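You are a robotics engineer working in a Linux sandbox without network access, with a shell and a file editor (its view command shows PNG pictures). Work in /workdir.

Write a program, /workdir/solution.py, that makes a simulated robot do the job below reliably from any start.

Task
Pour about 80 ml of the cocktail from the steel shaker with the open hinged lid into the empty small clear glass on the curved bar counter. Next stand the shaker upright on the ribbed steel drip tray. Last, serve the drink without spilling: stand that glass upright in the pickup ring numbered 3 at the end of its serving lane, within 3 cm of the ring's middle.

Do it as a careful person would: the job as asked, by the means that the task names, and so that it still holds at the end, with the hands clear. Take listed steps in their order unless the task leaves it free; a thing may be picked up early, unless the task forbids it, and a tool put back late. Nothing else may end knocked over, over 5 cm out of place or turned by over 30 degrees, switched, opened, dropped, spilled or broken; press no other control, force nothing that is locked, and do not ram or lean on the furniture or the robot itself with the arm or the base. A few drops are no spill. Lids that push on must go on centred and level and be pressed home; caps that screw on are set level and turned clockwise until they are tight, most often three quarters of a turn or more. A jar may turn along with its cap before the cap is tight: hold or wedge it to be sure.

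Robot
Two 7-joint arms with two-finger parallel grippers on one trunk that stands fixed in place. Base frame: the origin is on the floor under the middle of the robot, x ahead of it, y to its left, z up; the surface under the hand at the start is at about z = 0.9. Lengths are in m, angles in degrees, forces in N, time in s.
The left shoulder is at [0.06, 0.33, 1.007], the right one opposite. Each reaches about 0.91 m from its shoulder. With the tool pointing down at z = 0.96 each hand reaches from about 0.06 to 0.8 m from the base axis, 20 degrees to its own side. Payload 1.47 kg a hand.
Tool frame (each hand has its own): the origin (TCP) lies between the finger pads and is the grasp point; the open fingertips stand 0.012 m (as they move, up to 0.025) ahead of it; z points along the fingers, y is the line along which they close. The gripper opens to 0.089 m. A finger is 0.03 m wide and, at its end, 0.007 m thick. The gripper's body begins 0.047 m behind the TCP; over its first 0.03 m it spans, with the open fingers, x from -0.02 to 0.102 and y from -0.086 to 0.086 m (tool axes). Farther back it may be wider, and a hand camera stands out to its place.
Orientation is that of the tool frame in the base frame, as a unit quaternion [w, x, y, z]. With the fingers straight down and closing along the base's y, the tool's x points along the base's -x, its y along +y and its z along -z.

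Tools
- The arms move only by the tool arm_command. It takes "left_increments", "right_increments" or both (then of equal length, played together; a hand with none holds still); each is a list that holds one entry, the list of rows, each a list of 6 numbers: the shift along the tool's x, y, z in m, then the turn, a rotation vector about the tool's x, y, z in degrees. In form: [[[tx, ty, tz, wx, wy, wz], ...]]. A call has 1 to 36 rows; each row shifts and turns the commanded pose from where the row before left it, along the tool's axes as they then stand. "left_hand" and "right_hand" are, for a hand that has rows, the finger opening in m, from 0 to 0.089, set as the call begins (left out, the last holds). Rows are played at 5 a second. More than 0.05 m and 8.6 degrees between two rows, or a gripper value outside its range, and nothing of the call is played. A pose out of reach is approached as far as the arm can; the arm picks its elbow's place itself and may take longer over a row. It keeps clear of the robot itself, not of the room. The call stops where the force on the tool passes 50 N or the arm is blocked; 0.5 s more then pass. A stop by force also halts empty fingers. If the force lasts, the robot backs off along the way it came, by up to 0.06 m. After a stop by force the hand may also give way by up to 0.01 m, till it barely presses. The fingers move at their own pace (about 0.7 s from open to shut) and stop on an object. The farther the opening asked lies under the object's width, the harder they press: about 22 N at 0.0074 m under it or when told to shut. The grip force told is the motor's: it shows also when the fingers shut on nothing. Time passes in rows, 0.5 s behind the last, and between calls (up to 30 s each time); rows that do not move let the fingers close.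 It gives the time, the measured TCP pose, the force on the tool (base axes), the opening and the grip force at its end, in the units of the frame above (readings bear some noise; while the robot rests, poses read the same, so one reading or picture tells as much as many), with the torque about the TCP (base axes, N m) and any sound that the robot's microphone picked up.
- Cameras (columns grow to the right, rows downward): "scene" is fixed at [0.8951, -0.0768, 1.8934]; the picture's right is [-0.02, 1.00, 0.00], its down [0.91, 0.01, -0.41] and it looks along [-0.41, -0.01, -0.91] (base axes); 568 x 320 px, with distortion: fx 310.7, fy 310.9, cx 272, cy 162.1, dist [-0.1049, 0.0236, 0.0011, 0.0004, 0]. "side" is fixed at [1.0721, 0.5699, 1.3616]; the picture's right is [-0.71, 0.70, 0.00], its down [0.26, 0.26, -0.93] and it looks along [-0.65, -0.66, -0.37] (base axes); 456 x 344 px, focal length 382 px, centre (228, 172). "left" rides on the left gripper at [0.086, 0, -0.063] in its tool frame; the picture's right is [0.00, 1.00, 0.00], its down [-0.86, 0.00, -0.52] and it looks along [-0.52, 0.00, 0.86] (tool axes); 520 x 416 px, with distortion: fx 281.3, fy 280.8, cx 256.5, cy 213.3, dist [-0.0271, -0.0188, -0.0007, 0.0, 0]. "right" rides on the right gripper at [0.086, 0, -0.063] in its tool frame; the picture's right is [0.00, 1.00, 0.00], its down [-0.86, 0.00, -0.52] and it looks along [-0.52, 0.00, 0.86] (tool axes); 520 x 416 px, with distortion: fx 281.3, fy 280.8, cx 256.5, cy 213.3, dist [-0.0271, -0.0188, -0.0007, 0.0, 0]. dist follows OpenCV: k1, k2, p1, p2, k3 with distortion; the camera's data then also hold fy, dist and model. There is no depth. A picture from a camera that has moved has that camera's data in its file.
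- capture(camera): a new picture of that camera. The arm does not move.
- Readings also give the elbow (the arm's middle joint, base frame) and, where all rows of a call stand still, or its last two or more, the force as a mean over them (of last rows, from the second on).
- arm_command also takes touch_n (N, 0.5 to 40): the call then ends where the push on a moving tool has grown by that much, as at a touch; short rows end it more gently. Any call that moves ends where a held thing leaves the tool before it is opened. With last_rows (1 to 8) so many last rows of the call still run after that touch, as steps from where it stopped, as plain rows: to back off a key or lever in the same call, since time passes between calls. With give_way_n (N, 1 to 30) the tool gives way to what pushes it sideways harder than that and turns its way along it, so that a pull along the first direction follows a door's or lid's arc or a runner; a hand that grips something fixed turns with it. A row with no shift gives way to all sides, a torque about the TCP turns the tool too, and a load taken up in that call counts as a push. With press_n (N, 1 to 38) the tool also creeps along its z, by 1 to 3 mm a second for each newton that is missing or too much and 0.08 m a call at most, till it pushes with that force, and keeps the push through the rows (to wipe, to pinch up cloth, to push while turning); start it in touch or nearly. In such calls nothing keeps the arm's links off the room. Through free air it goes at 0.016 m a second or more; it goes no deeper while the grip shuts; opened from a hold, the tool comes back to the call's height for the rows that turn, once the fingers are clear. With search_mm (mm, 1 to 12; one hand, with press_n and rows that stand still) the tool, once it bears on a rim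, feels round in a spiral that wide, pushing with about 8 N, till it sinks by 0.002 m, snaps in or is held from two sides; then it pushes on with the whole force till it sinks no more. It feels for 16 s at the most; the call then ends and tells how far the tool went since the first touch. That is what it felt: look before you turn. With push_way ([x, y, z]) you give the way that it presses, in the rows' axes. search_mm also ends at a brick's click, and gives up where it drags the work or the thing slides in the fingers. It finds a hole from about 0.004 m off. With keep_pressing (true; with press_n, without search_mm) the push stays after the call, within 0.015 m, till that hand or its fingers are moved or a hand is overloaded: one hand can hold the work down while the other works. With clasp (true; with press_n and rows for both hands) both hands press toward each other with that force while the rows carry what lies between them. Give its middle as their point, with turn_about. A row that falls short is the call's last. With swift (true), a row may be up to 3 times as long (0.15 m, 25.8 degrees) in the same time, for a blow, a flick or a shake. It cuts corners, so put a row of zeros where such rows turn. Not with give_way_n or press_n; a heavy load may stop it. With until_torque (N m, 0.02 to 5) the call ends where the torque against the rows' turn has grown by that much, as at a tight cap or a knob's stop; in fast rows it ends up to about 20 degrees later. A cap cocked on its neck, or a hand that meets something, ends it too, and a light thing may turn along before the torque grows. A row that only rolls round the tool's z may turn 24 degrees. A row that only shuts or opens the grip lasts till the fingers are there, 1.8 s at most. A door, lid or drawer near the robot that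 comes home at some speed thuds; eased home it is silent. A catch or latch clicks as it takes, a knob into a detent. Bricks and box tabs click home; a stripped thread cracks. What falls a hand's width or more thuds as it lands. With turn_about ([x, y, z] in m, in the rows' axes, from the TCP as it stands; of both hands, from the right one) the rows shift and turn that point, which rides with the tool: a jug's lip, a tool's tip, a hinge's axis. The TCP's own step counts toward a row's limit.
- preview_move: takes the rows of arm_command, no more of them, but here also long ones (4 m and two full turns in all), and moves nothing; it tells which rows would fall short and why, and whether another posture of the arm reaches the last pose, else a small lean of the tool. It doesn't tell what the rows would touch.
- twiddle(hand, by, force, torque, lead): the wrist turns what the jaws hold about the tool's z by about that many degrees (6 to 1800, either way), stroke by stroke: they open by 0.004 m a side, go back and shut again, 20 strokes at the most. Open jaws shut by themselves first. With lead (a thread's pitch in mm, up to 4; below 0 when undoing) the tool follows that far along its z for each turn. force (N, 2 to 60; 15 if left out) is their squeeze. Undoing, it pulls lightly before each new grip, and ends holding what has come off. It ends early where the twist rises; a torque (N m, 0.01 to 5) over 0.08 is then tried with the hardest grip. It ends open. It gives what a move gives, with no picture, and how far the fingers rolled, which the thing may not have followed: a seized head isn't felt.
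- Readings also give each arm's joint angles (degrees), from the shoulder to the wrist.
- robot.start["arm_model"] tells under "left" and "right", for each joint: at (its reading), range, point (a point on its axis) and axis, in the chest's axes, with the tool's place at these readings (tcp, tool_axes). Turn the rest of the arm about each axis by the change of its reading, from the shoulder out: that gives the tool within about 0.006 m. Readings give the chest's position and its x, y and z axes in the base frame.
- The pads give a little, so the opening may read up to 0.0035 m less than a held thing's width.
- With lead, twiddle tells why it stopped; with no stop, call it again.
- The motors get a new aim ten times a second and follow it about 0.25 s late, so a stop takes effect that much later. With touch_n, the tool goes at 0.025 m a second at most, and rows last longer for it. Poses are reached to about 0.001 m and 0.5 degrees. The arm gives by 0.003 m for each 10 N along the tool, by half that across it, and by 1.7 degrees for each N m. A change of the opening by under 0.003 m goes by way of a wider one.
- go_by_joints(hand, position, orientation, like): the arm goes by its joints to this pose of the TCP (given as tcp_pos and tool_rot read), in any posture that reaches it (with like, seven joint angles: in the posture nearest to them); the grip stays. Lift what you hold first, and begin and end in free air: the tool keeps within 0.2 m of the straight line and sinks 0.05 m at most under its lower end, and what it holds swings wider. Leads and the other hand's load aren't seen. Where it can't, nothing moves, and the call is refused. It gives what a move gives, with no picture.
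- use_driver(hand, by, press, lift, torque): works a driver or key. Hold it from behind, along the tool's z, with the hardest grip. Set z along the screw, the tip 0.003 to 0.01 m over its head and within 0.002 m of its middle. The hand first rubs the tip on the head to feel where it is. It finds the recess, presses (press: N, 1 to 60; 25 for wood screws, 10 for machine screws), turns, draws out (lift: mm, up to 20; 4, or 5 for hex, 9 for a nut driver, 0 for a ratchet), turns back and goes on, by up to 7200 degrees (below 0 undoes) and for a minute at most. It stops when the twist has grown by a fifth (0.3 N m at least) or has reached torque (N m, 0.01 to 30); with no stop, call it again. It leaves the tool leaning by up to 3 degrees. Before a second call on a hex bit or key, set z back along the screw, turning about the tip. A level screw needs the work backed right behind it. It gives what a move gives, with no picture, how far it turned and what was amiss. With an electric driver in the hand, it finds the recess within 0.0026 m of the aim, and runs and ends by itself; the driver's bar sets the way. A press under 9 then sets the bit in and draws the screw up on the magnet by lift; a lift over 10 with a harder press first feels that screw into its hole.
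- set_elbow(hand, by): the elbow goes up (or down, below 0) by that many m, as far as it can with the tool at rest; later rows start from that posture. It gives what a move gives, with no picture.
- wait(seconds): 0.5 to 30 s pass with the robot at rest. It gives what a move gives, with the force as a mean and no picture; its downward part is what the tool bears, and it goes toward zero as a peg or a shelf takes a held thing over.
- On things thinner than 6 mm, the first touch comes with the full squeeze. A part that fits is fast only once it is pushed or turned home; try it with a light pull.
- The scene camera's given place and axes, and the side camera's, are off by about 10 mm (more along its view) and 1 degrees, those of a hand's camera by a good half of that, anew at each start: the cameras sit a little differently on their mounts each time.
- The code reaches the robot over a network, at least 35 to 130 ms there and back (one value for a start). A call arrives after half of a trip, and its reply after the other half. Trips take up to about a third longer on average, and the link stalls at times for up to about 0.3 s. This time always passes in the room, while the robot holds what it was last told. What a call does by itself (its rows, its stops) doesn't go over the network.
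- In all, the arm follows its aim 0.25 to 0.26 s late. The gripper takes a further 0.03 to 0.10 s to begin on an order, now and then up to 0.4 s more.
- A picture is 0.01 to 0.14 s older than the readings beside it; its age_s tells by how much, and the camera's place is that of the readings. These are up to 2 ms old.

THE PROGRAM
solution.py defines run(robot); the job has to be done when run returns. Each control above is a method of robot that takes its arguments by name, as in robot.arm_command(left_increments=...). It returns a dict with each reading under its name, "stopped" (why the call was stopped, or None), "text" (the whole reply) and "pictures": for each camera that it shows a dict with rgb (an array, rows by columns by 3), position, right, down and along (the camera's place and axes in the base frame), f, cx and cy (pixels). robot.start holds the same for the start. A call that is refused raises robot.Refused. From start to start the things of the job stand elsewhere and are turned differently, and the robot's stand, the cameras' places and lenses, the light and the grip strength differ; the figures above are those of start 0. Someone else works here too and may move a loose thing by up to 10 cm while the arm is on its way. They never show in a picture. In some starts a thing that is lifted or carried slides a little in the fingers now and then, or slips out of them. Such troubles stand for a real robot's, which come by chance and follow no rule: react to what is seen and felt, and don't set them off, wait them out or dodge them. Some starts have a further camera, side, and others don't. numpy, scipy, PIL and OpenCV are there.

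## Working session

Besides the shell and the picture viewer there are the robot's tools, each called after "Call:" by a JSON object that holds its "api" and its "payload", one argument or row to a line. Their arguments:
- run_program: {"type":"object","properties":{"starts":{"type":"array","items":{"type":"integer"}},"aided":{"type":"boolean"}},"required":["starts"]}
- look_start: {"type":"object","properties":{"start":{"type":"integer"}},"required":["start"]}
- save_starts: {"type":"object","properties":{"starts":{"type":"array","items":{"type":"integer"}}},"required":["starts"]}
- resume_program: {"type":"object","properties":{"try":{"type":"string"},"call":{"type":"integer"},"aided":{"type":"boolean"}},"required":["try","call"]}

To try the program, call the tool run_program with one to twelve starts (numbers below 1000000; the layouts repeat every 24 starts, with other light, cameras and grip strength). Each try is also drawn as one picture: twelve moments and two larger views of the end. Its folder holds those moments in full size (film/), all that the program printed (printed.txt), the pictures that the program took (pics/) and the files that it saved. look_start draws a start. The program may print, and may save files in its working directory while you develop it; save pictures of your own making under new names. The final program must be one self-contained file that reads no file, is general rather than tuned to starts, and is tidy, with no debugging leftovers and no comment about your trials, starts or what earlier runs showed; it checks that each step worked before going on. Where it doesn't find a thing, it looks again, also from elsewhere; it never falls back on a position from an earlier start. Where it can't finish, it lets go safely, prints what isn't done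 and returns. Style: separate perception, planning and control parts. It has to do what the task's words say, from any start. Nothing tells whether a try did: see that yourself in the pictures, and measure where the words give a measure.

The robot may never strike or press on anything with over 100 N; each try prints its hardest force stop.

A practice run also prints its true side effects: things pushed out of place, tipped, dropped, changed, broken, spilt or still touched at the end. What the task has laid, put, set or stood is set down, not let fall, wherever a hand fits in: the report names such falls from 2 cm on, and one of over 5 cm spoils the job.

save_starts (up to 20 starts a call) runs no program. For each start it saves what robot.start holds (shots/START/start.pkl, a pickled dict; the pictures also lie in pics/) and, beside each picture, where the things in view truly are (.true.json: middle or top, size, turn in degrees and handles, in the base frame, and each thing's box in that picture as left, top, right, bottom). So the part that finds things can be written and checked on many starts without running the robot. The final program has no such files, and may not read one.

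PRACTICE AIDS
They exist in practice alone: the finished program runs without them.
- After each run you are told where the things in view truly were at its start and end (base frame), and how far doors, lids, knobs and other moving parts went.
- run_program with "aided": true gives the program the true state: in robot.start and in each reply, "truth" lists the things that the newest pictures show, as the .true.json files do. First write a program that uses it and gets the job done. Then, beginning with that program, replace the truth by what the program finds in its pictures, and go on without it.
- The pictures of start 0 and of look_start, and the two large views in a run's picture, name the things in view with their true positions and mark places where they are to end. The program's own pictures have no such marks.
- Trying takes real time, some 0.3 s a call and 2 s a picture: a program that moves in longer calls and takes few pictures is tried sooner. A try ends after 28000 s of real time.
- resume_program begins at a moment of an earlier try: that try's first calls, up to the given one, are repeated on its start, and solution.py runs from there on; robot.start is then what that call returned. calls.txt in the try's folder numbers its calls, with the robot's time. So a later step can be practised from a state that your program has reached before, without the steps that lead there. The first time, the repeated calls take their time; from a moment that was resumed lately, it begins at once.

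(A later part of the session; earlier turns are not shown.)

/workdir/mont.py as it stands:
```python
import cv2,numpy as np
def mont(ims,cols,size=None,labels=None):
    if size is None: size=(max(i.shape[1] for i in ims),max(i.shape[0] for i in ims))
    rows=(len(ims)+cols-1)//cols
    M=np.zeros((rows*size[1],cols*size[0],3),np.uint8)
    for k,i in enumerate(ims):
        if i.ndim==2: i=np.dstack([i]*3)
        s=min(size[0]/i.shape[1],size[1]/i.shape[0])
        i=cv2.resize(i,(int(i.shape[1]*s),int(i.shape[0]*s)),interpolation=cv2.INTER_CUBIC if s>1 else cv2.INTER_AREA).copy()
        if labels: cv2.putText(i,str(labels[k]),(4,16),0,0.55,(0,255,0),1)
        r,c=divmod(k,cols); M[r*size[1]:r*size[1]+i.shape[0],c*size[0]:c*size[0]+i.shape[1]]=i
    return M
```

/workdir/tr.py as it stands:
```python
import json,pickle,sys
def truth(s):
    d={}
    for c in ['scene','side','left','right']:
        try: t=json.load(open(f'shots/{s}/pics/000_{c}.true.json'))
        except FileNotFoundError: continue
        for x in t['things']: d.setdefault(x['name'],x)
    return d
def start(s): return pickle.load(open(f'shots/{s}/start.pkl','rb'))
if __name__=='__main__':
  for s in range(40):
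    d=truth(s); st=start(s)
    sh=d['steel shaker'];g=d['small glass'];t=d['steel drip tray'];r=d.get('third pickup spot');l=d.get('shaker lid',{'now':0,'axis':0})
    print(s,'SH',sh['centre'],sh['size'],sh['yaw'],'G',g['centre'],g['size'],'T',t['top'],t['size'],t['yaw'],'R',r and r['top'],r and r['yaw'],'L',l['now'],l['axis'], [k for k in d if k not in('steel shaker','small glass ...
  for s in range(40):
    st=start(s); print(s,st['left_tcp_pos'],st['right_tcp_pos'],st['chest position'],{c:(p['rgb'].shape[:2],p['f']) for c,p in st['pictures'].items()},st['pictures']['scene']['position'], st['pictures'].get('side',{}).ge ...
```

View /workdir/v/scene0.png

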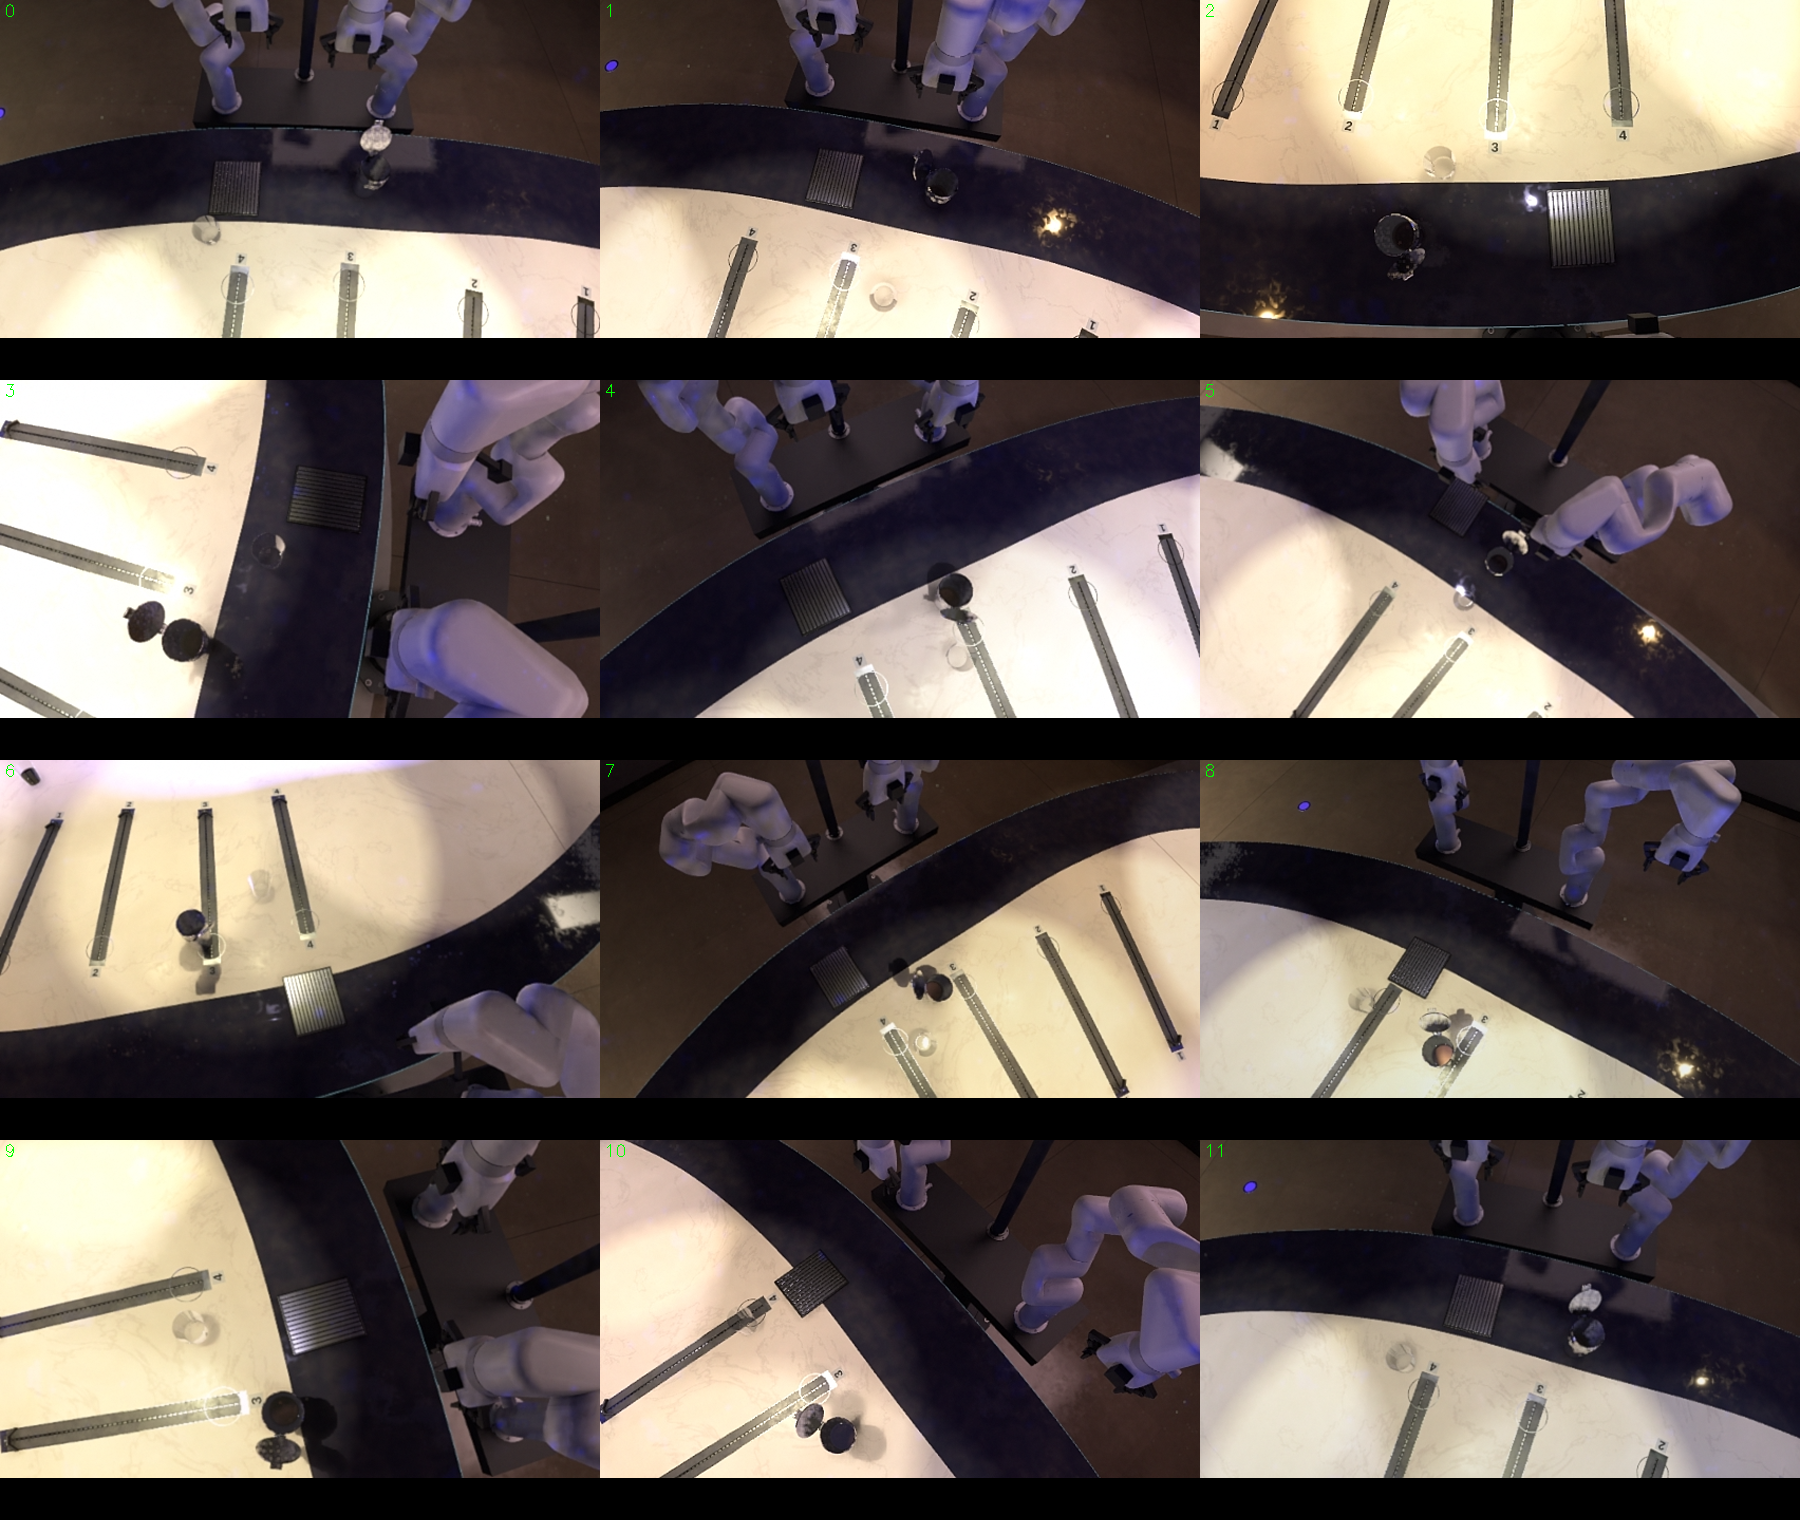

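View /workdir/v/scene12.png

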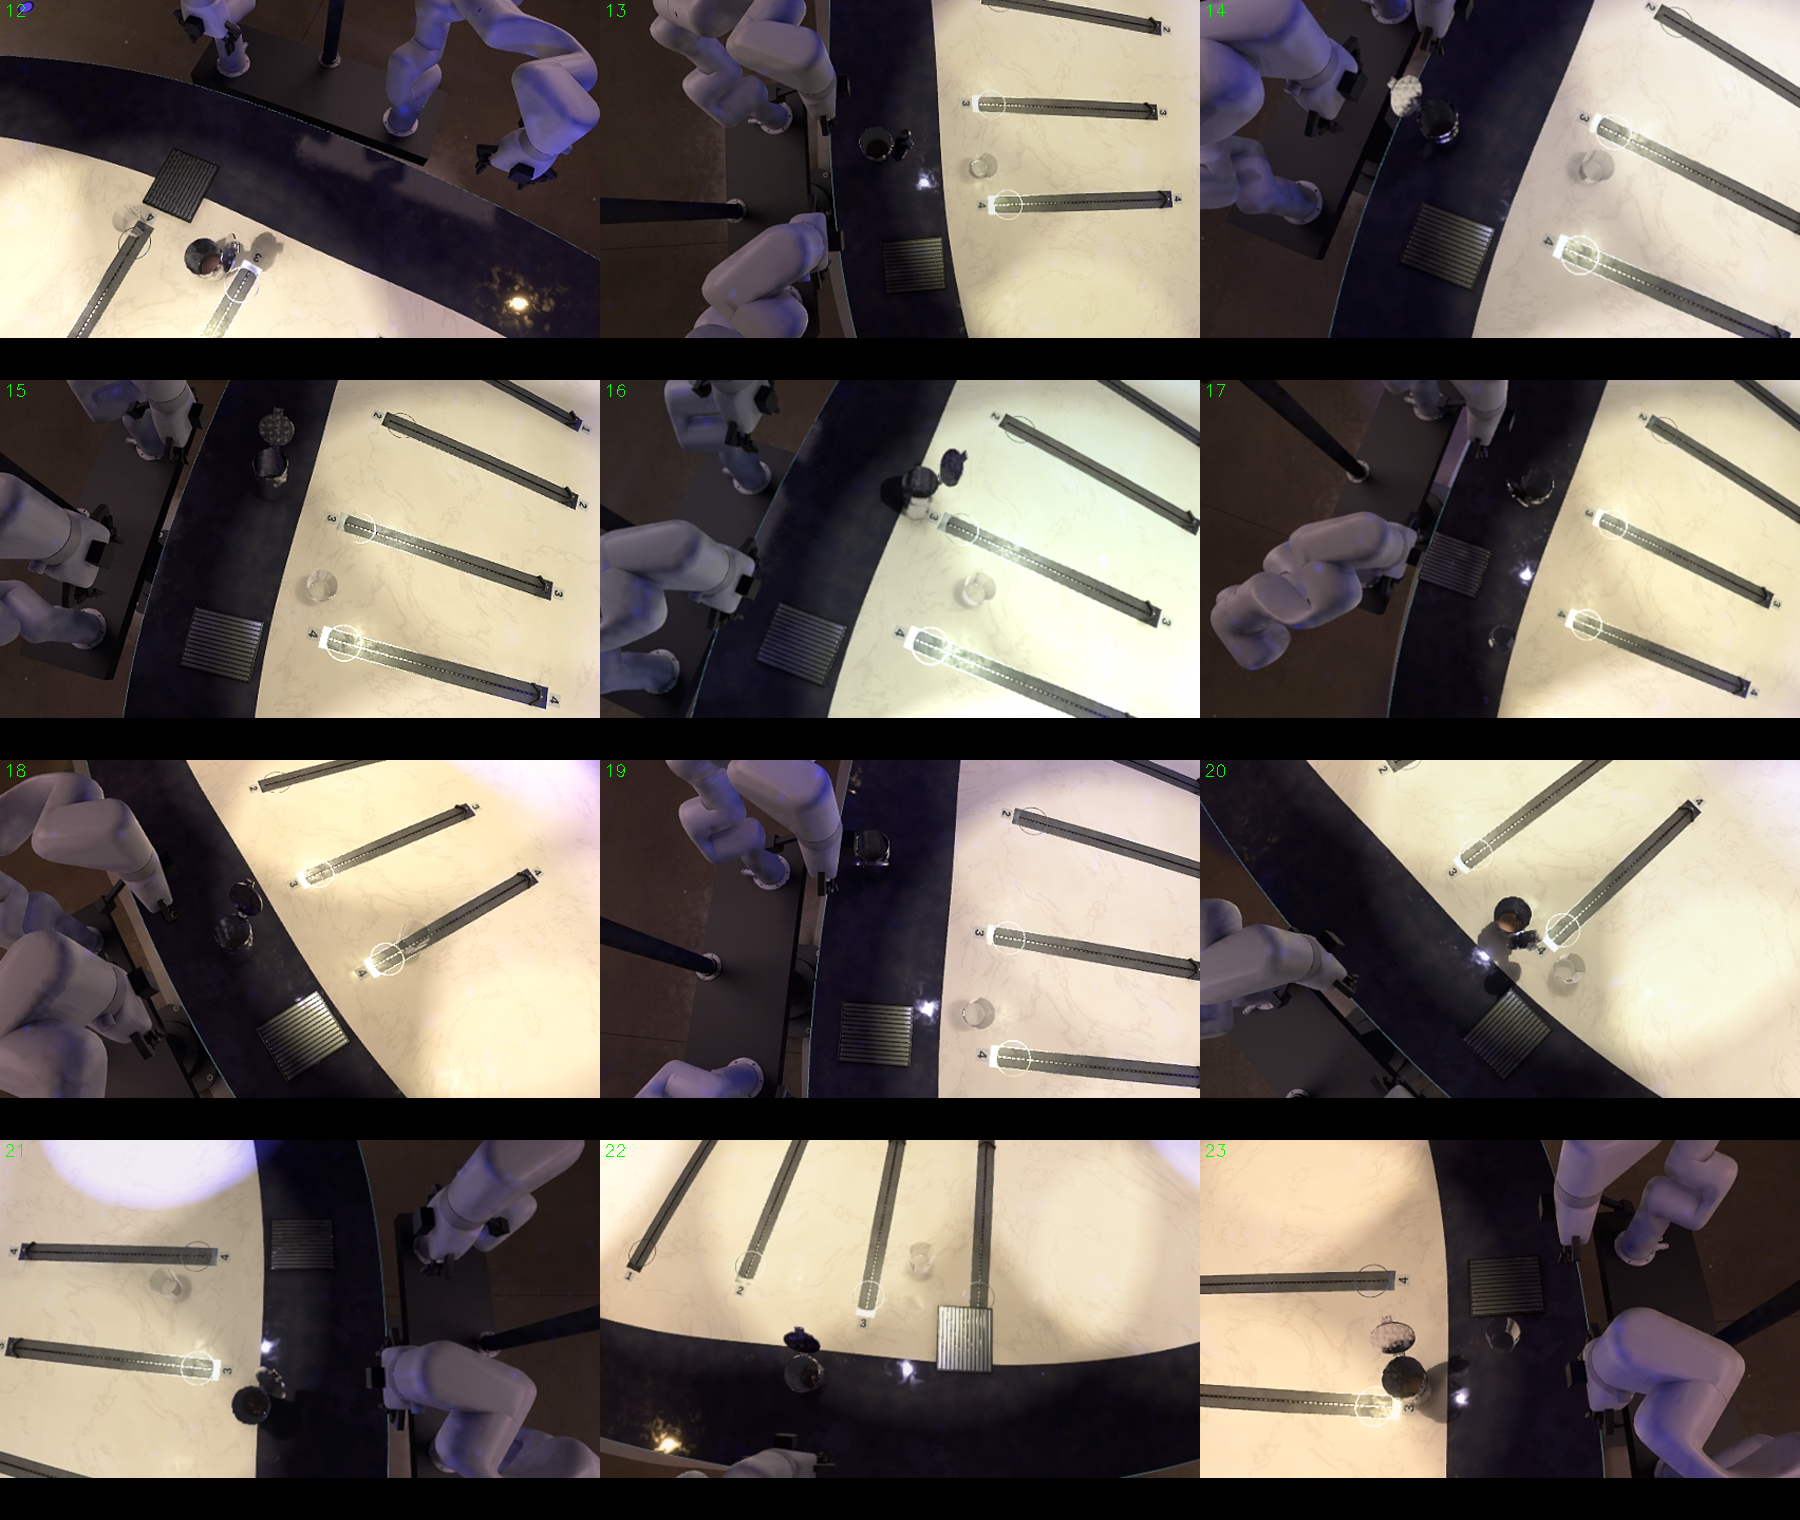

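```bash
cd /workdir; python3 -c "
from mont import *
cv2.imwrite(f'v/side.png',mont([cv2.imread(f'shots/{s}/pics/000_side.png') for s in range(0,16)],4,None,list(range(0,16))))
cv2.imwrite(f'v/hand.png',mont([cv2.imread(f'shots/{s}/pics/000_{h}.png') for s in (1,3,5,8,13,23) for h in ('right','left')],4,(455,364),[s for s in (1,3,5,8,13,23) for h in (0,1)]))
"
```

```text
(no output)
```

View /workdir/v/side.png

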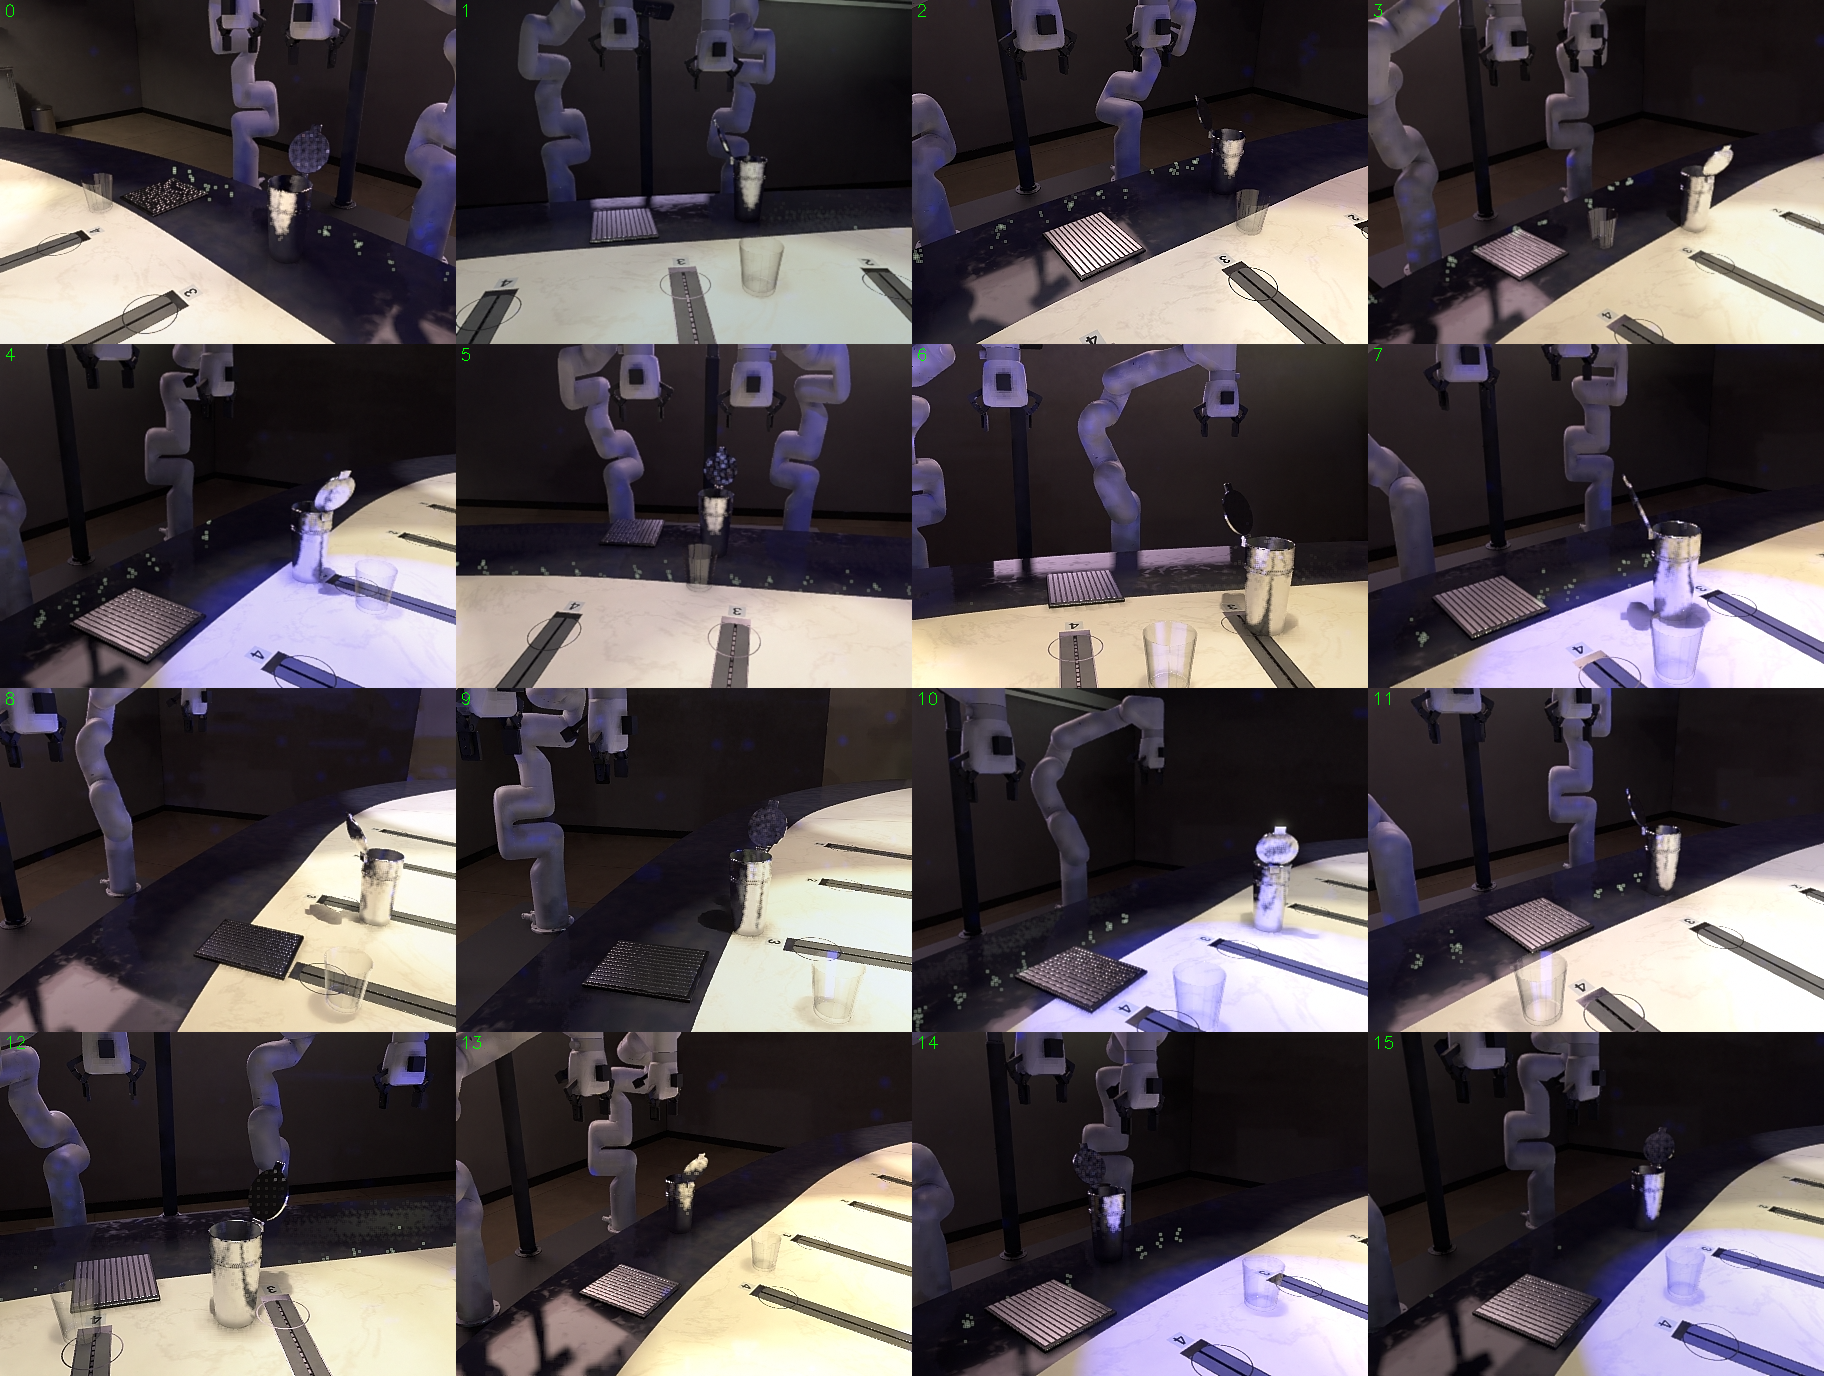

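View /workdir/v/hand.png

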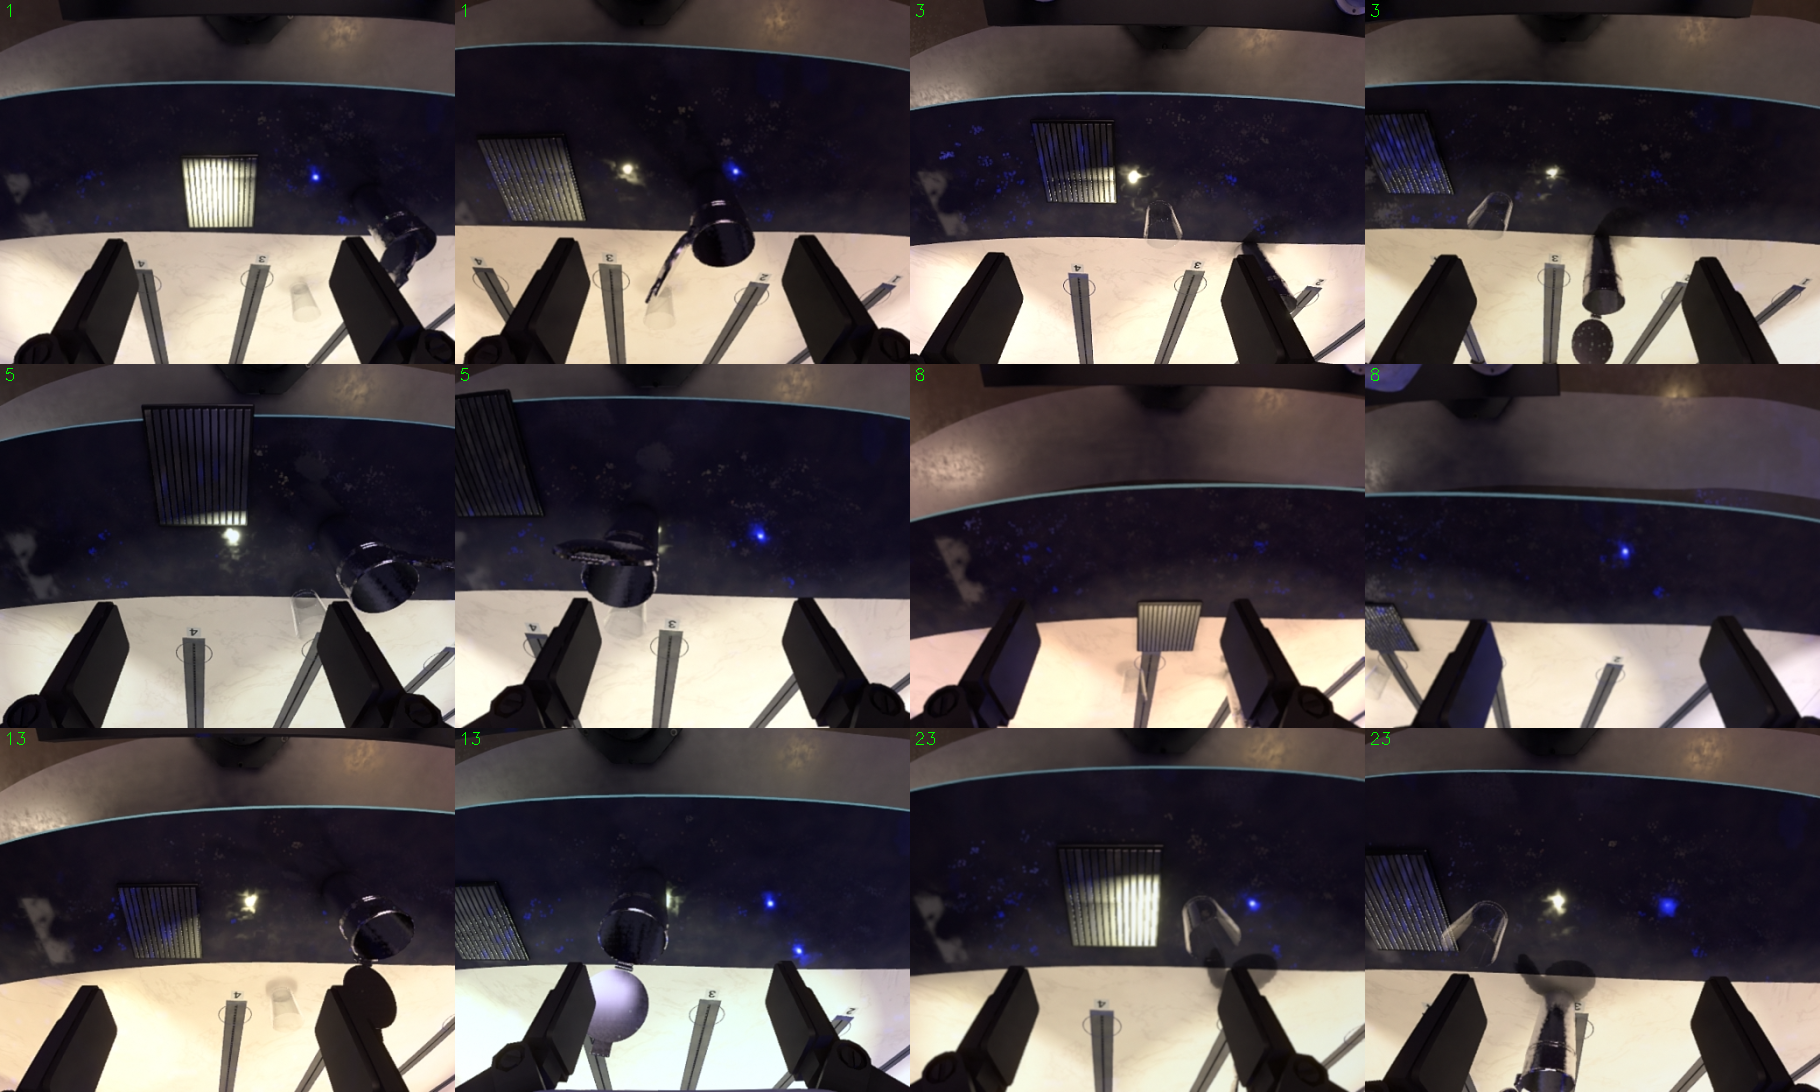

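```bash
cd /workdir; cat > k0.py <<'E'
import numpy as np
from scipy.spatial.transform import Rotation as Rot
from tr import *
np.set_printoptions(precision=4,suppress=True,linewidth=180)
for s in (0,6,13):
  st=start(s)
  for h in ('left','right'):
    m=st['arm_model'][h]
    ax=np.array(m['axis'],float);pt=np.array(m['point'],float);at=np.radians(m['at'])
    ax/=np.linalg.norm(ax,axis=1)[:,None]
    tcp=np.array(m['tcp']);T=np.array(m['tool_axes']).T
    for j in range(6,-1,-1):
        R=Rot.from_rotvec(-at[j]*ax[j]).as_matrix()
        tcp=R@(tcp-pt[j])+pt[j];T=R@T
        for k in range(j+1,7):
            pt[k]=R@(pt[k]-pt[j])+pt[j];ax[k]=R@ax[k]
    print(s,h);print(np.hstack([ax,pt]));print(tcp,T.ravel())
E
python3 k0.py | head -60; python3 -c "
import mujoco;print(mujoco.__version__)"; ldconfig -p | grep -i -E "mesa|egl|libGL"
```

```text
0 left
[[ 0.      0.     -1.      0.06    0.33    0.    ]
 [ 0.      1.      0.      0.06    0.33    0.    ]
 [-0.      0.     -1.      0.0601  0.33    0.293 ]
 [ 0.0001  1.      0.      0.1126  0.33    0.293 ]
 [ 0.     -0.     -1.      0.035   0.33    0.6355]
 [ 0.      1.     -0.      0.035   0.33    0.6355]
 [-0.     -0.     -1.     -0.041   0.33    0.7325]]
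[-0.041   0.33    0.8823] [-1.      0.0001  0.     -0.0001 -1.      0.      0.      0.      1.    ]
0 right
[[ 0.      0.      1.      0.06   -0.33    0.    ]
 [ 0.      1.      0.      0.06   -0.33    0.    ]
 [ 0.0001  0.      1.      0.06   -0.33    0.293 ]
 [ 0.0001  1.      0.      0.1126 -0.33    0.293 ]
 [ 0.0001  0.      1.      0.0351 -0.33    0.6354]
 [ 0.0001  1.     -0.0001  0.0351 -0.33    0.6354]
 [ 0.0001  0.0001  1.     -0.041  -0.33    0.7324]]
[-0.041  -0.3299  0.8822] [-1.     -0.      0.0001  0.     -1.      0.0001  0.0001  0.0001  1.    ]
6 left
[[ 0.      0.     -1.      0.06    0.33    0.    ]
 [ 0.      1.      0.      0.06    0.33    0.    ]
 [-0.      0.     -1.      0.06    0.33    0.293 ]
 [-0.      1.      0.      0.1125  0.3299  0.293 ]
 [ 0.     -0.     -1.      0.035   0.33    0.6355]
 [ 0.0001  1.      0.      0.035   0.33    0.6355]
 [ 0.     -0.     -1.     -0.041   0.33    0.7324]]
[-0.041   0.33    0.8822] [-1.     -0.0001 -0.      0.0001 -1.      0.     -0.      0.      1.    ]
6 right
[[ 0.      0.      1.      0.06   -0.33    0.    ]
 [-0.0001  1.      0.      0.06   -0.33    0.    ]
 [-0.      0.      1.      0.06   -0.33    0.293 ]
 [ 0.      1.      0.      0.1125 -0.33    0.293 ]
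 [-0.0001 -0.      1.      0.035  -0.33    0.6355]
 [ 0.      1.      0.      0.035  -0.33    0.6355]
 [-0.0001  0.      1.     -0.0409 -0.33    0.7325]]
[-0.0409 -0.33    0.8823] [-1.     -0.     -0.0001  0.     -1.      0.     -0.0001  0.      1.    ]
13 left
[[ 0.      0.     -1.      0.06    0.33    0.    ]
 [-0.      1.      0.      0.06    0.33    0.    ]
 [-0.0001 -0.     -1.      0.06    0.33    0.293 ]
 [ 0.      1.      0.      0.1126  0.3301  0.293 ]
 [-0.0001  0.0001 -1.      0.0351  0.33    0.6355]
 [ 0.0001  1.      0.0001  0.0351  0.33    0.6355]
 [-0.0001 -0.     -1.     -0.0408  0.33    0.7326]]
[-0.0408  0.33    0.8824] [-1.     -0.0002  0.0001  0.0002 -1.      0.      0.0001  0.      1.    ]
13 right
[[ 0.      0.      1.      0.06   -0.33    0.    ]
 [ 0.      1.      0.      0.06   -0.33    0.    ]
 [ 0.      0.0001  1.      0.06   -0.33    0.293 ]
 [ 0.0001  1.      0.      0.1125 -0.33    0.293 ]
 [-0.     -0.      1.      0.035  -0.3299  0.6355]
 [ 0.0001  1.      0.0001  0.035  -0.3299  0.6355]
 [ 0.     -0.0001  1.     -0.041  -0.33    0.7325]]
[-0.0409 -0.33    0.8823] [-1.     -0.0001  0.      0.0001 -1.     -0.0001  0.     -0.0001  1.    ]
3.10.0bash: ldconfig: command not found
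```

```bash
cd /workdir; cat > kin.py <<'E'
import numpy as np
from scipy.spatial.transform import Rotation as Rot
SH={'left':np.array([.06,.33,1.007]),'right':np.array([.06,-.33,1.007])}
SG={'left':np.array([-1,1,-1,1,-1,1,-1.]),'right':np.ones(7)}
LO=np.radians([-175,-116,-175,-3,-175,-95,-175]);HI=np.radians([175,118,175,181,175,178,175])
UP=np.array([.0525,0,.293]);FO=np.array([-.0775,0,.3425]);WR=np.array([-.076,0,.247])
def rz(a):
    c,s=np.cos(a),np.sin(a);o=np.zeros_like(c)
    return np.stack([c,-s,o,s,c,o,o,o,o+1],-1).reshape(np.shape(a)+(3,3))
def ry(a):
    c,s=np.cos(a),np.sin(a);o=np.zeros_like(c)
    return np.stack([c,o,s,o,o+1,o,-s,o,c],-1).reshape(np.shape(a)+(3,3))
def fk(h,q):
    q=np.asarray(q)*SG[h]
    R1=rz(q[...,0]);R2=R1@ry(q[...,1]);R3=R2@rz(q[...,2]);E=SH[h]+R3@UP
    R4=R3@ry(q[...,3]);W=E+R4@FO;R6=R4@rz(q[...,4])@ry(q[...,5]);P=W+R6@WR
    return dict(P=P,R=R6@rz(q[...,6]+np.pi),E=E,W=W,R1=R1,R3=R3,R4=R4,R6=R6)
def ik(h,P,R,q7):
    """all postures for the J7 angles q7 -> (n,7)"""
    s=SG[h];R6=R@rz(-(q7*s[6]+np.pi));W=P-R6@WR-SH[h];d=np.linalg.norm(W,axis=-1)
    a,b=np.linalg.norm(UP),np.linalg.norm(FO)
    c=(d*d-a*a-b*b)/(2*a*b);ok=np.abs(c)<1
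    R6,W,d,c,q7=R6[ok],W[ok],d[ok],c[ok],q7[ok]
    q4=np.arccos(c)+np.arctan2(UP[0],UP[2])-np.arctan2(FO[0],FO[2])
    w4=np.einsum('nji,j->ni',ry(q4),UP)+FO
    w6=np.einsum('nji,nj->ni',R6,W)
    out=[]
    for sg in (1,-1):
        sn=w6[:,1]/-w4[:,0];k=np.abs(sn)<1
        q5=np.arcsin(np.clip(sn,-1,1));q5=q5 if sg>0 else np.pi-q5
        x5=w4[:,0]*np.cos(q5)
        q6=np.arctan2(x5,w4[:,2])-np.arctan2(w6[:,0],w6[:,2])
        R3=R6@ry(-q6)@rz(-q5)@ry(-q4)
        for t in (1,-1):
            q2=t*np.arccos(np.clip(R3[:,2,2],-1,1));q1=np.arctan2(t*R3[:,1,2],t*R3[:,0,2]);q3=np.arctan2(t*R3[:,2,1],-t*R3[:,2,0])
            q=np.stack([q1,q2,q3,q4,q5,q6,q7*s[6]],1)*s
            q=(q+np.pi)%(2*np.pi)-np.pi
            out.append(q[k&np.all((q>LO)&(q<HI),1)])
    return np.vstack(out)
def tool(yaw,pitch,roll=0):
    """tool z along azimuth yaw, pitched down; camera up for roll 0 (degrees)"""
    y,p=np.radians(yaw),np.radians(pitch)
    z=np.array([np.cos(y)*np.cos(p),np.sin(y)*np.cos(p),-np.sin(p)]);x=np.array([np.cos(y)*np.sin(p),np.sin(y)*np.sin(p),np.cos(p)])
    return np.stack([x,np.cross(z,x),z],1)@rz(np.radians(roll))
E
cat > k1.py <<'E'
from kin import *
from tr import *
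np.set_printoptions(precision=3,suppress=True,linewidth=180)
st=start(0)
for h in ('left','right'):
    f=fk(h,np.radians(st[h+'_joint angles']));print(f['P'],st[h+'_tcp_pos'],f['E'],st[h+'_elbow'],f['R'].ravel())
for P,yaw,p in (([.503,.182,.97],-18,5),([.7,.0,.97],-27,5),([.935,.169,.97],-10,5)):
    R=tool(yaw,p);Q=ik('left',np.array(P),R,np.radians(np.arange(-170,171,10.)))
    f=fk('left',Q);print(P,len(Q),np.abs(f['P']-P).max(),np.abs(f['R']-R).max())
    for q,e,w in zip(Q,f['E'],f['W']):
        if q[1]>0 and e[2]>1.0: print(np.degrees(q).round(),e,w)
E
python3 k1.py
```

```text
[0.309 0.084 1.275] [0.3093, 0.0839, 1.2748] [0.058 0.33  1.305] [0.0586, 0.3304, 1.3073] [-1.     0.     0.001  0.     1.    -0.001 -0.001 -0.001 -1.   ]
[ 0.27  -0.173  1.291] [0.27, -0.1727, 1.291] [ 0.025 -0.394  1.296] [0.0266, -0.3947, 1.2973] [-1.  0.  0.  0.  1.  0. -0.  0. -1.]
[0.503, 0.182, 0.97] 45 3.885780586188048e-16 8.326672684688674e-16
[-53.  82.  83. 161.   1. -89. -80.] [0.277 0.531 1.043] [0.245 0.187 0.978]
[-52.  72.  80. 161.   1. -89. -70.] [0.276 0.519 1.087] [0.245 0.191 0.966]
[-49.  63.  76. 162.   1. -89. -60.] [0.272 0.499 1.129] [0.245 0.196 0.954]
[-46.  54.  72. 162.   1. -89. -50.] [0.266 0.474 1.167] [0.247 0.204 0.943]
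[-42.  45.  66. 162.   1. -89. -40.] [0.257 0.442 1.2  ] [0.249 0.213 0.934]
[-35.  36.  57. 162.   1. -88. -30.] [0.247 0.406 1.226] [0.252 0.224 0.926]
[-24.  29.  45. 162.   1. -88. -20.] [0.234 0.366 1.246] [0.255 0.235 0.92 ]
[ -6.  23.  26. 162.   1. -88. -10.] [0.22  0.324 1.258] [0.259 0.248 0.917]
[ 19.  21.   0. 162.   1. -88.   0.] [0.206 0.28  1.262] [0.263 0.26  0.916]
[ 44.  23. -26. 162.   1. -88.  10.] [0.19  0.237 1.258] [0.267 0.273 0.917]
[ 62.  29. -45. 162.   1. -88.  20.] [0.175 0.195 1.246] [0.271 0.285 0.92 ]
[ 73.  36. -57. 162.   0. -88.  30.] [0.16  0.156 1.227] [0.275 0.296 0.926]
[ 80.  45. -66. 162.   0. -87.  40.] [0.146 0.121 1.2  ] [0.279 0.306 0.934]
[ 84.  54. -72. 162.  -0. -87.  50.] [0.133 0.09  1.168] [0.283 0.315 0.943]
[ 88.  63. -76. 162.  -0. -88.  60.] [0.122 0.066 1.13 ] [0.286 0.322 0.954]
[ 90.  72. -80. 162.  -1. -88.  70.] [0.113 0.049 1.088] [0.289 0.327 0.966]
[ 91.  82. -83. 162.  -1. -88.  80.] [0.106 0.038 1.044] [0.291 0.33  0.978]
[0.7, 0.0, 0.97] 48 5.551115123125783e-16 8.326672684688674e-16
[-20.  90.  88. 108.   4. -60. -90.] [0.353 0.382 1.007] [0.446 0.044 0.992]
[-20.  82.  81. 108.   4. -60. -80.] [0.352 0.379 1.038] [0.446 0.046 0.978]
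[-18.  75.  74. 108.   4. -59. -70.] [0.348 0.37  1.069] [0.446 0.049 0.966]
[-15.  68.  66. 108.   4. -59. -60.] [0.342 0.357 1.097] [0.448 0.055 0.954]
[-12.  62.  58. 108.   3. -59. -50.] [0.334 0.341 1.122] [0.451 0.062 0.943]
[ -7.  56.  49. 108.   3. -58. -40.] [0.324 0.32  1.143] [0.454 0.07  0.934]
[ -0.  51.  38. 109.   2. -58. -30.] [0.313 0.297 1.161] [0.458 0.08  0.926]
[  8.  47.  27. 109.   2. -58. -20.] [0.3   0.272 1.173] [0.463 0.091 0.92 ]
[ 17.  44.  14. 109.   1. -57. -10.] [0.287 0.246 1.181] [0.469 0.103 0.917]
[ 28.  44.  -0. 109.   1. -57.   0.] [0.272 0.219 1.183] [0.475 0.115 0.916]
[ 38.  44. -14. 109.  -0. -57.  10.] [0.258 0.192 1.181] [0.481 0.126 0.917]
[ 47.  47. -27. 109.  -1. -57.  20.] [0.244 0.165 1.173] [0.487 0.138 0.92 ]
[ 55.  51. -39. 109.  -2. -58.  30.] [0.231 0.141 1.16 ] [0.493 0.148 0.926]
[ 62.  56. -49. 109.  -2. -58.  40.] [0.219 0.118 1.143] [0.498 0.158 0.934]
[ 67.  62. -58. 109.  -3. -58.  50.] [0.208 0.099 1.121] [0.503 0.166 0.943]
[ 70.  68. -66. 108.  -3. -58.  60.] [0.199 0.083 1.096] [0.508 0.172 0.954]
[ 73.  75. -74. 108.  -4. -59.  70.] [0.192 0.071 1.068] [0.511 0.176 0.966]
[ 75.  82. -81. 108.  -4. -59.  80.] [0.188 0.063 1.038] [0.514 0.179 0.978]
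[ 75.  90. -87. 108.  -4. -60.  90.] [0.185 0.06  1.007] [0.515 0.179 0.992]
[0.935, 0.169, 0.97] 63 5.551115123125783e-16 1.1156720366832484e-15
[  5.  83.  41.  34.  10. -22. -50.] [0.351 0.269 1.001] [0.678 0.155 0.943]
[  6.  82.  32.  35.   9. -23. -40.] [0.352 0.271 1.002] [0.679 0.164 0.934]
[  7.  81.  24.  36.   7. -23. -30.] [0.352 0.273 1.004] [0.68  0.175 0.926]
[  8.  81.  15.  37.   5. -23. -20.] [0.352 0.273 1.005] [0.682 0.187 0.92 ]
[ 10.  80.   7.  37.   4. -23. -10.] [0.352 0.274 1.006] [0.684 0.2   0.917]
[ 11.  80.  -2.  38.   2. -23.   0.] [0.352 0.274 1.006] [0.686 0.213 0.916]
[ 13.  80. -10.  38.  -0. -23.  10.] [0.352 0.274 1.006] [0.689 0.226 0.917]
[ 14.  81. -18.  38.  -2. -23.  20.] [0.352 0.274 1.006] [0.691 0.238 0.92 ]
[ 15.  81. -27.  37.  -4. -23.  30.] [0.353 0.275 1.006] [0.694 0.25  0.926]
[ 16.  82. -35.  37.  -6. -23.  40.] [0.353 0.276 1.005] [0.696 0.261 0.934]
[ 17.  83. -44.  36.  -7. -23.  50.] [0.353 0.277 1.004] [0.699 0.27  0.943]
[ 18.  84. -52.  35.  -9. -23.  60.] [0.353 0.279 1.003] [0.701 0.277 0.954]
[ 18.  86. -61.  34. -11. -22.  70.] [0.354 0.282 1.003] [0.703 0.282 0.966]
[ 18.  87. -69.  32. -12. -22.  80.] [0.354 0.285 1.003] [0.705 0.286 0.978]
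[ 18.  88. -78.  30. -13. -22.  90.] [0.355 0.29  1.004] [0.706 0.287 0.992]
[ 16.  89. -87.  27. -14. -21. 100.] [0.356 0.297 1.007] [0.707 0.285 1.005]
[ -10.   88.   77.   30. -167.   10.   90.] [0.358 0.33  1.005] [0.706 0.287 0.992]
[  -7.   85.   66.   27. -166.    8.  100.] [0.357 0.321 1.011] [0.707 0.285 1.005]
```

```bash
cd /workdir; cat > ctl.py <<'E'
import pickle
np.set_printoptions(precision=4,suppress=True,linewidth=200)
def quat(R): return [float(v) for v in Rot.from_matrix(R).as_quat()[[3,0,1,2]]]
class Bot:
    def __init__(s,robot):
        s.r=robot;s.last=robot.start;s.log=[]
        s.truth={t['name']:t for t in s.tl(robot.start)}
    def tl(s,r):
        t=r.get('truth',[]);return t['things'] if isinstance(t,dict) else t
    def take(s,r,tag=''):
        s.last=r
        for t in s.tl(r): s.truth[t['name']]=t
        s.log.append((tag,r));return r
    def pose(s,h):
        q=s.last[h+'_tool_rot'];return np.array(s.last[h+'_tcp_pos']),Rot.from_quat([q[1],q[2],q[3],q[0]]).as_matrix()
    def q(s,h): return np.array(s.last[h+'_joint angles'])
    def rows(s,h,poses):
        P,R=s.pose(h);rows=[]
        for p,r in poses:
            rows.append([float(v) for v in np.r_[R.T@(p-P),np.degrees(Rot.from_matrix(R.T@r).as_rotvec())]]);P,R=p,r
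        return rows
    def line(s,h,p,r,step=.03,turn=6):
        P,R=s.pose(h);p=np.array(p,float);w=Rot.from_matrix(R.T@r).as_rotvec()
        n=max(1,int(np.ceil(max(np.linalg.norm(p-P)/step,np.degrees(np.linalg.norm(w))/turn))))
        return [(P+(p-P)*k/n,R@Rot.from_rotvec(w*k/n).as_matrix()) for k in range(1,n+1)]
    def play(s,h,poses,grip=None,tag='',**kw):
        for i in range(0,len(poses),36):
            a={h+'_increments':[s.rows(h,poses[i:i+36])],**kw}
            if grip is not None: a[h+'_hand']=grip
            r=s.take(s.r.arm_command(**a),tag)
            if r['stopped']: break
        s.say(h,tag);return r
    def move(s,h,p,r,step=.03,turn=6,**kw): return s.play(h,s.line(h,p,r,step,turn),**kw)
    def grip(s,h,w,n=4): 
        r=s.take(s.r.arm_command(**{h+'_increments':[[[0.]*6]*n],h+'_hand':w}));s.say(h,'grip');return r
    def joints(s,h,p,r,like=None):
        kw={} if like is None else {'like':[float(v) for v in like]}
        x=s.take(s.r.go_by_joints(hand=h,position=[float(v) for v in p],orientation=quat(r),**kw));s.say(h,'joints');return x
    def wait(s,t): return s.take(s.r.wait(seconds=t))
    def cap(s,c,tag=''): return s.take(s.r.capture(camera=c),tag)
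    def say(s,h,tag=''):
        r=s.last;f=fk(h,np.radians(s.q(h)))
        print(f"{r['time_s']:.1f}",tag,h[0],r[h+'_tcp_pos'],'q',s.q(h).round().astype(int),'Ez %.3f Wz %.3f'%(f['E'][2],f['W'][2]),'F',r[h+'_contact_force'],'M',r[h+'_moment'],'g',r[h+'_grip_width'],r[h+'_grip_force'],r['stopped'] or '',list(r.get('pictures',{})))
    def save(s): pickle.dump(s.log,open('log.pkl','wb'))
def pick(h,P,R,q7):
    Q=ik(h,np.array(P,float),R,np.radians([float(q7)]));Q=Q[Q[:,1]>0]
    return np.degrees(Q[np.argmin(np.abs(Q[:,4]))])
E
cat > e1.py <<'E'
def run(robot):
    b=Bot(robot);h='left'
    for t in (0.5,2,2,2,10,10,10,30,30):
        r=b.wait(t);print(t,r['left_contact_force'],r['left_moment'],r['right_contact_force'],r['right_moment'])
    print(r['text'])
    R=tool(-25,0);P=np.array([.62,.0,1.25])
    q=pick(h,P,R,-80);print(q)
    r=b.joints(h,P,R,q);print(r['text'])
    r=b.move(h,P,R);print(r['text'])
    b.play(h,[(P,R)]*15)
    b.move(h,P+[.05,0,0],R)
    b.move(h,P+[.05,0,-.1],R)
    b.move(h,P+[.05,-.2,-.1],tool(-40,0))
    b.move(h,P+[.05,-.2,-.1],tool(-40,0,80))
    b.move(h,P+[.05,-.2,-.1],tool(-40,0,0))
    b.move(h,P+[.05,-.2,-.1],tool(-40,0,-80))
    b.move(h,P+[.05,-.2,-.1],tool(-40,0,0))
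    b.move(h,P+[.2,-.1,-.1],tool(-30,0,0))
    b.move(h,P+[.3,.0,-.1],tool(-20,0,0))
    b.move(h,P+[.0,.0,-.1],tool(-25,0,0))
    print(robot.preview_move(left_increments=[[[0,0,.1,0,0,0],[0,0,.3,0,0,0]]]))
    b.cap('side');b.cap('scene')
    b.save()
E
cat kin.py ctl.py e1.py > solution.py
```

```text
(no output)
```

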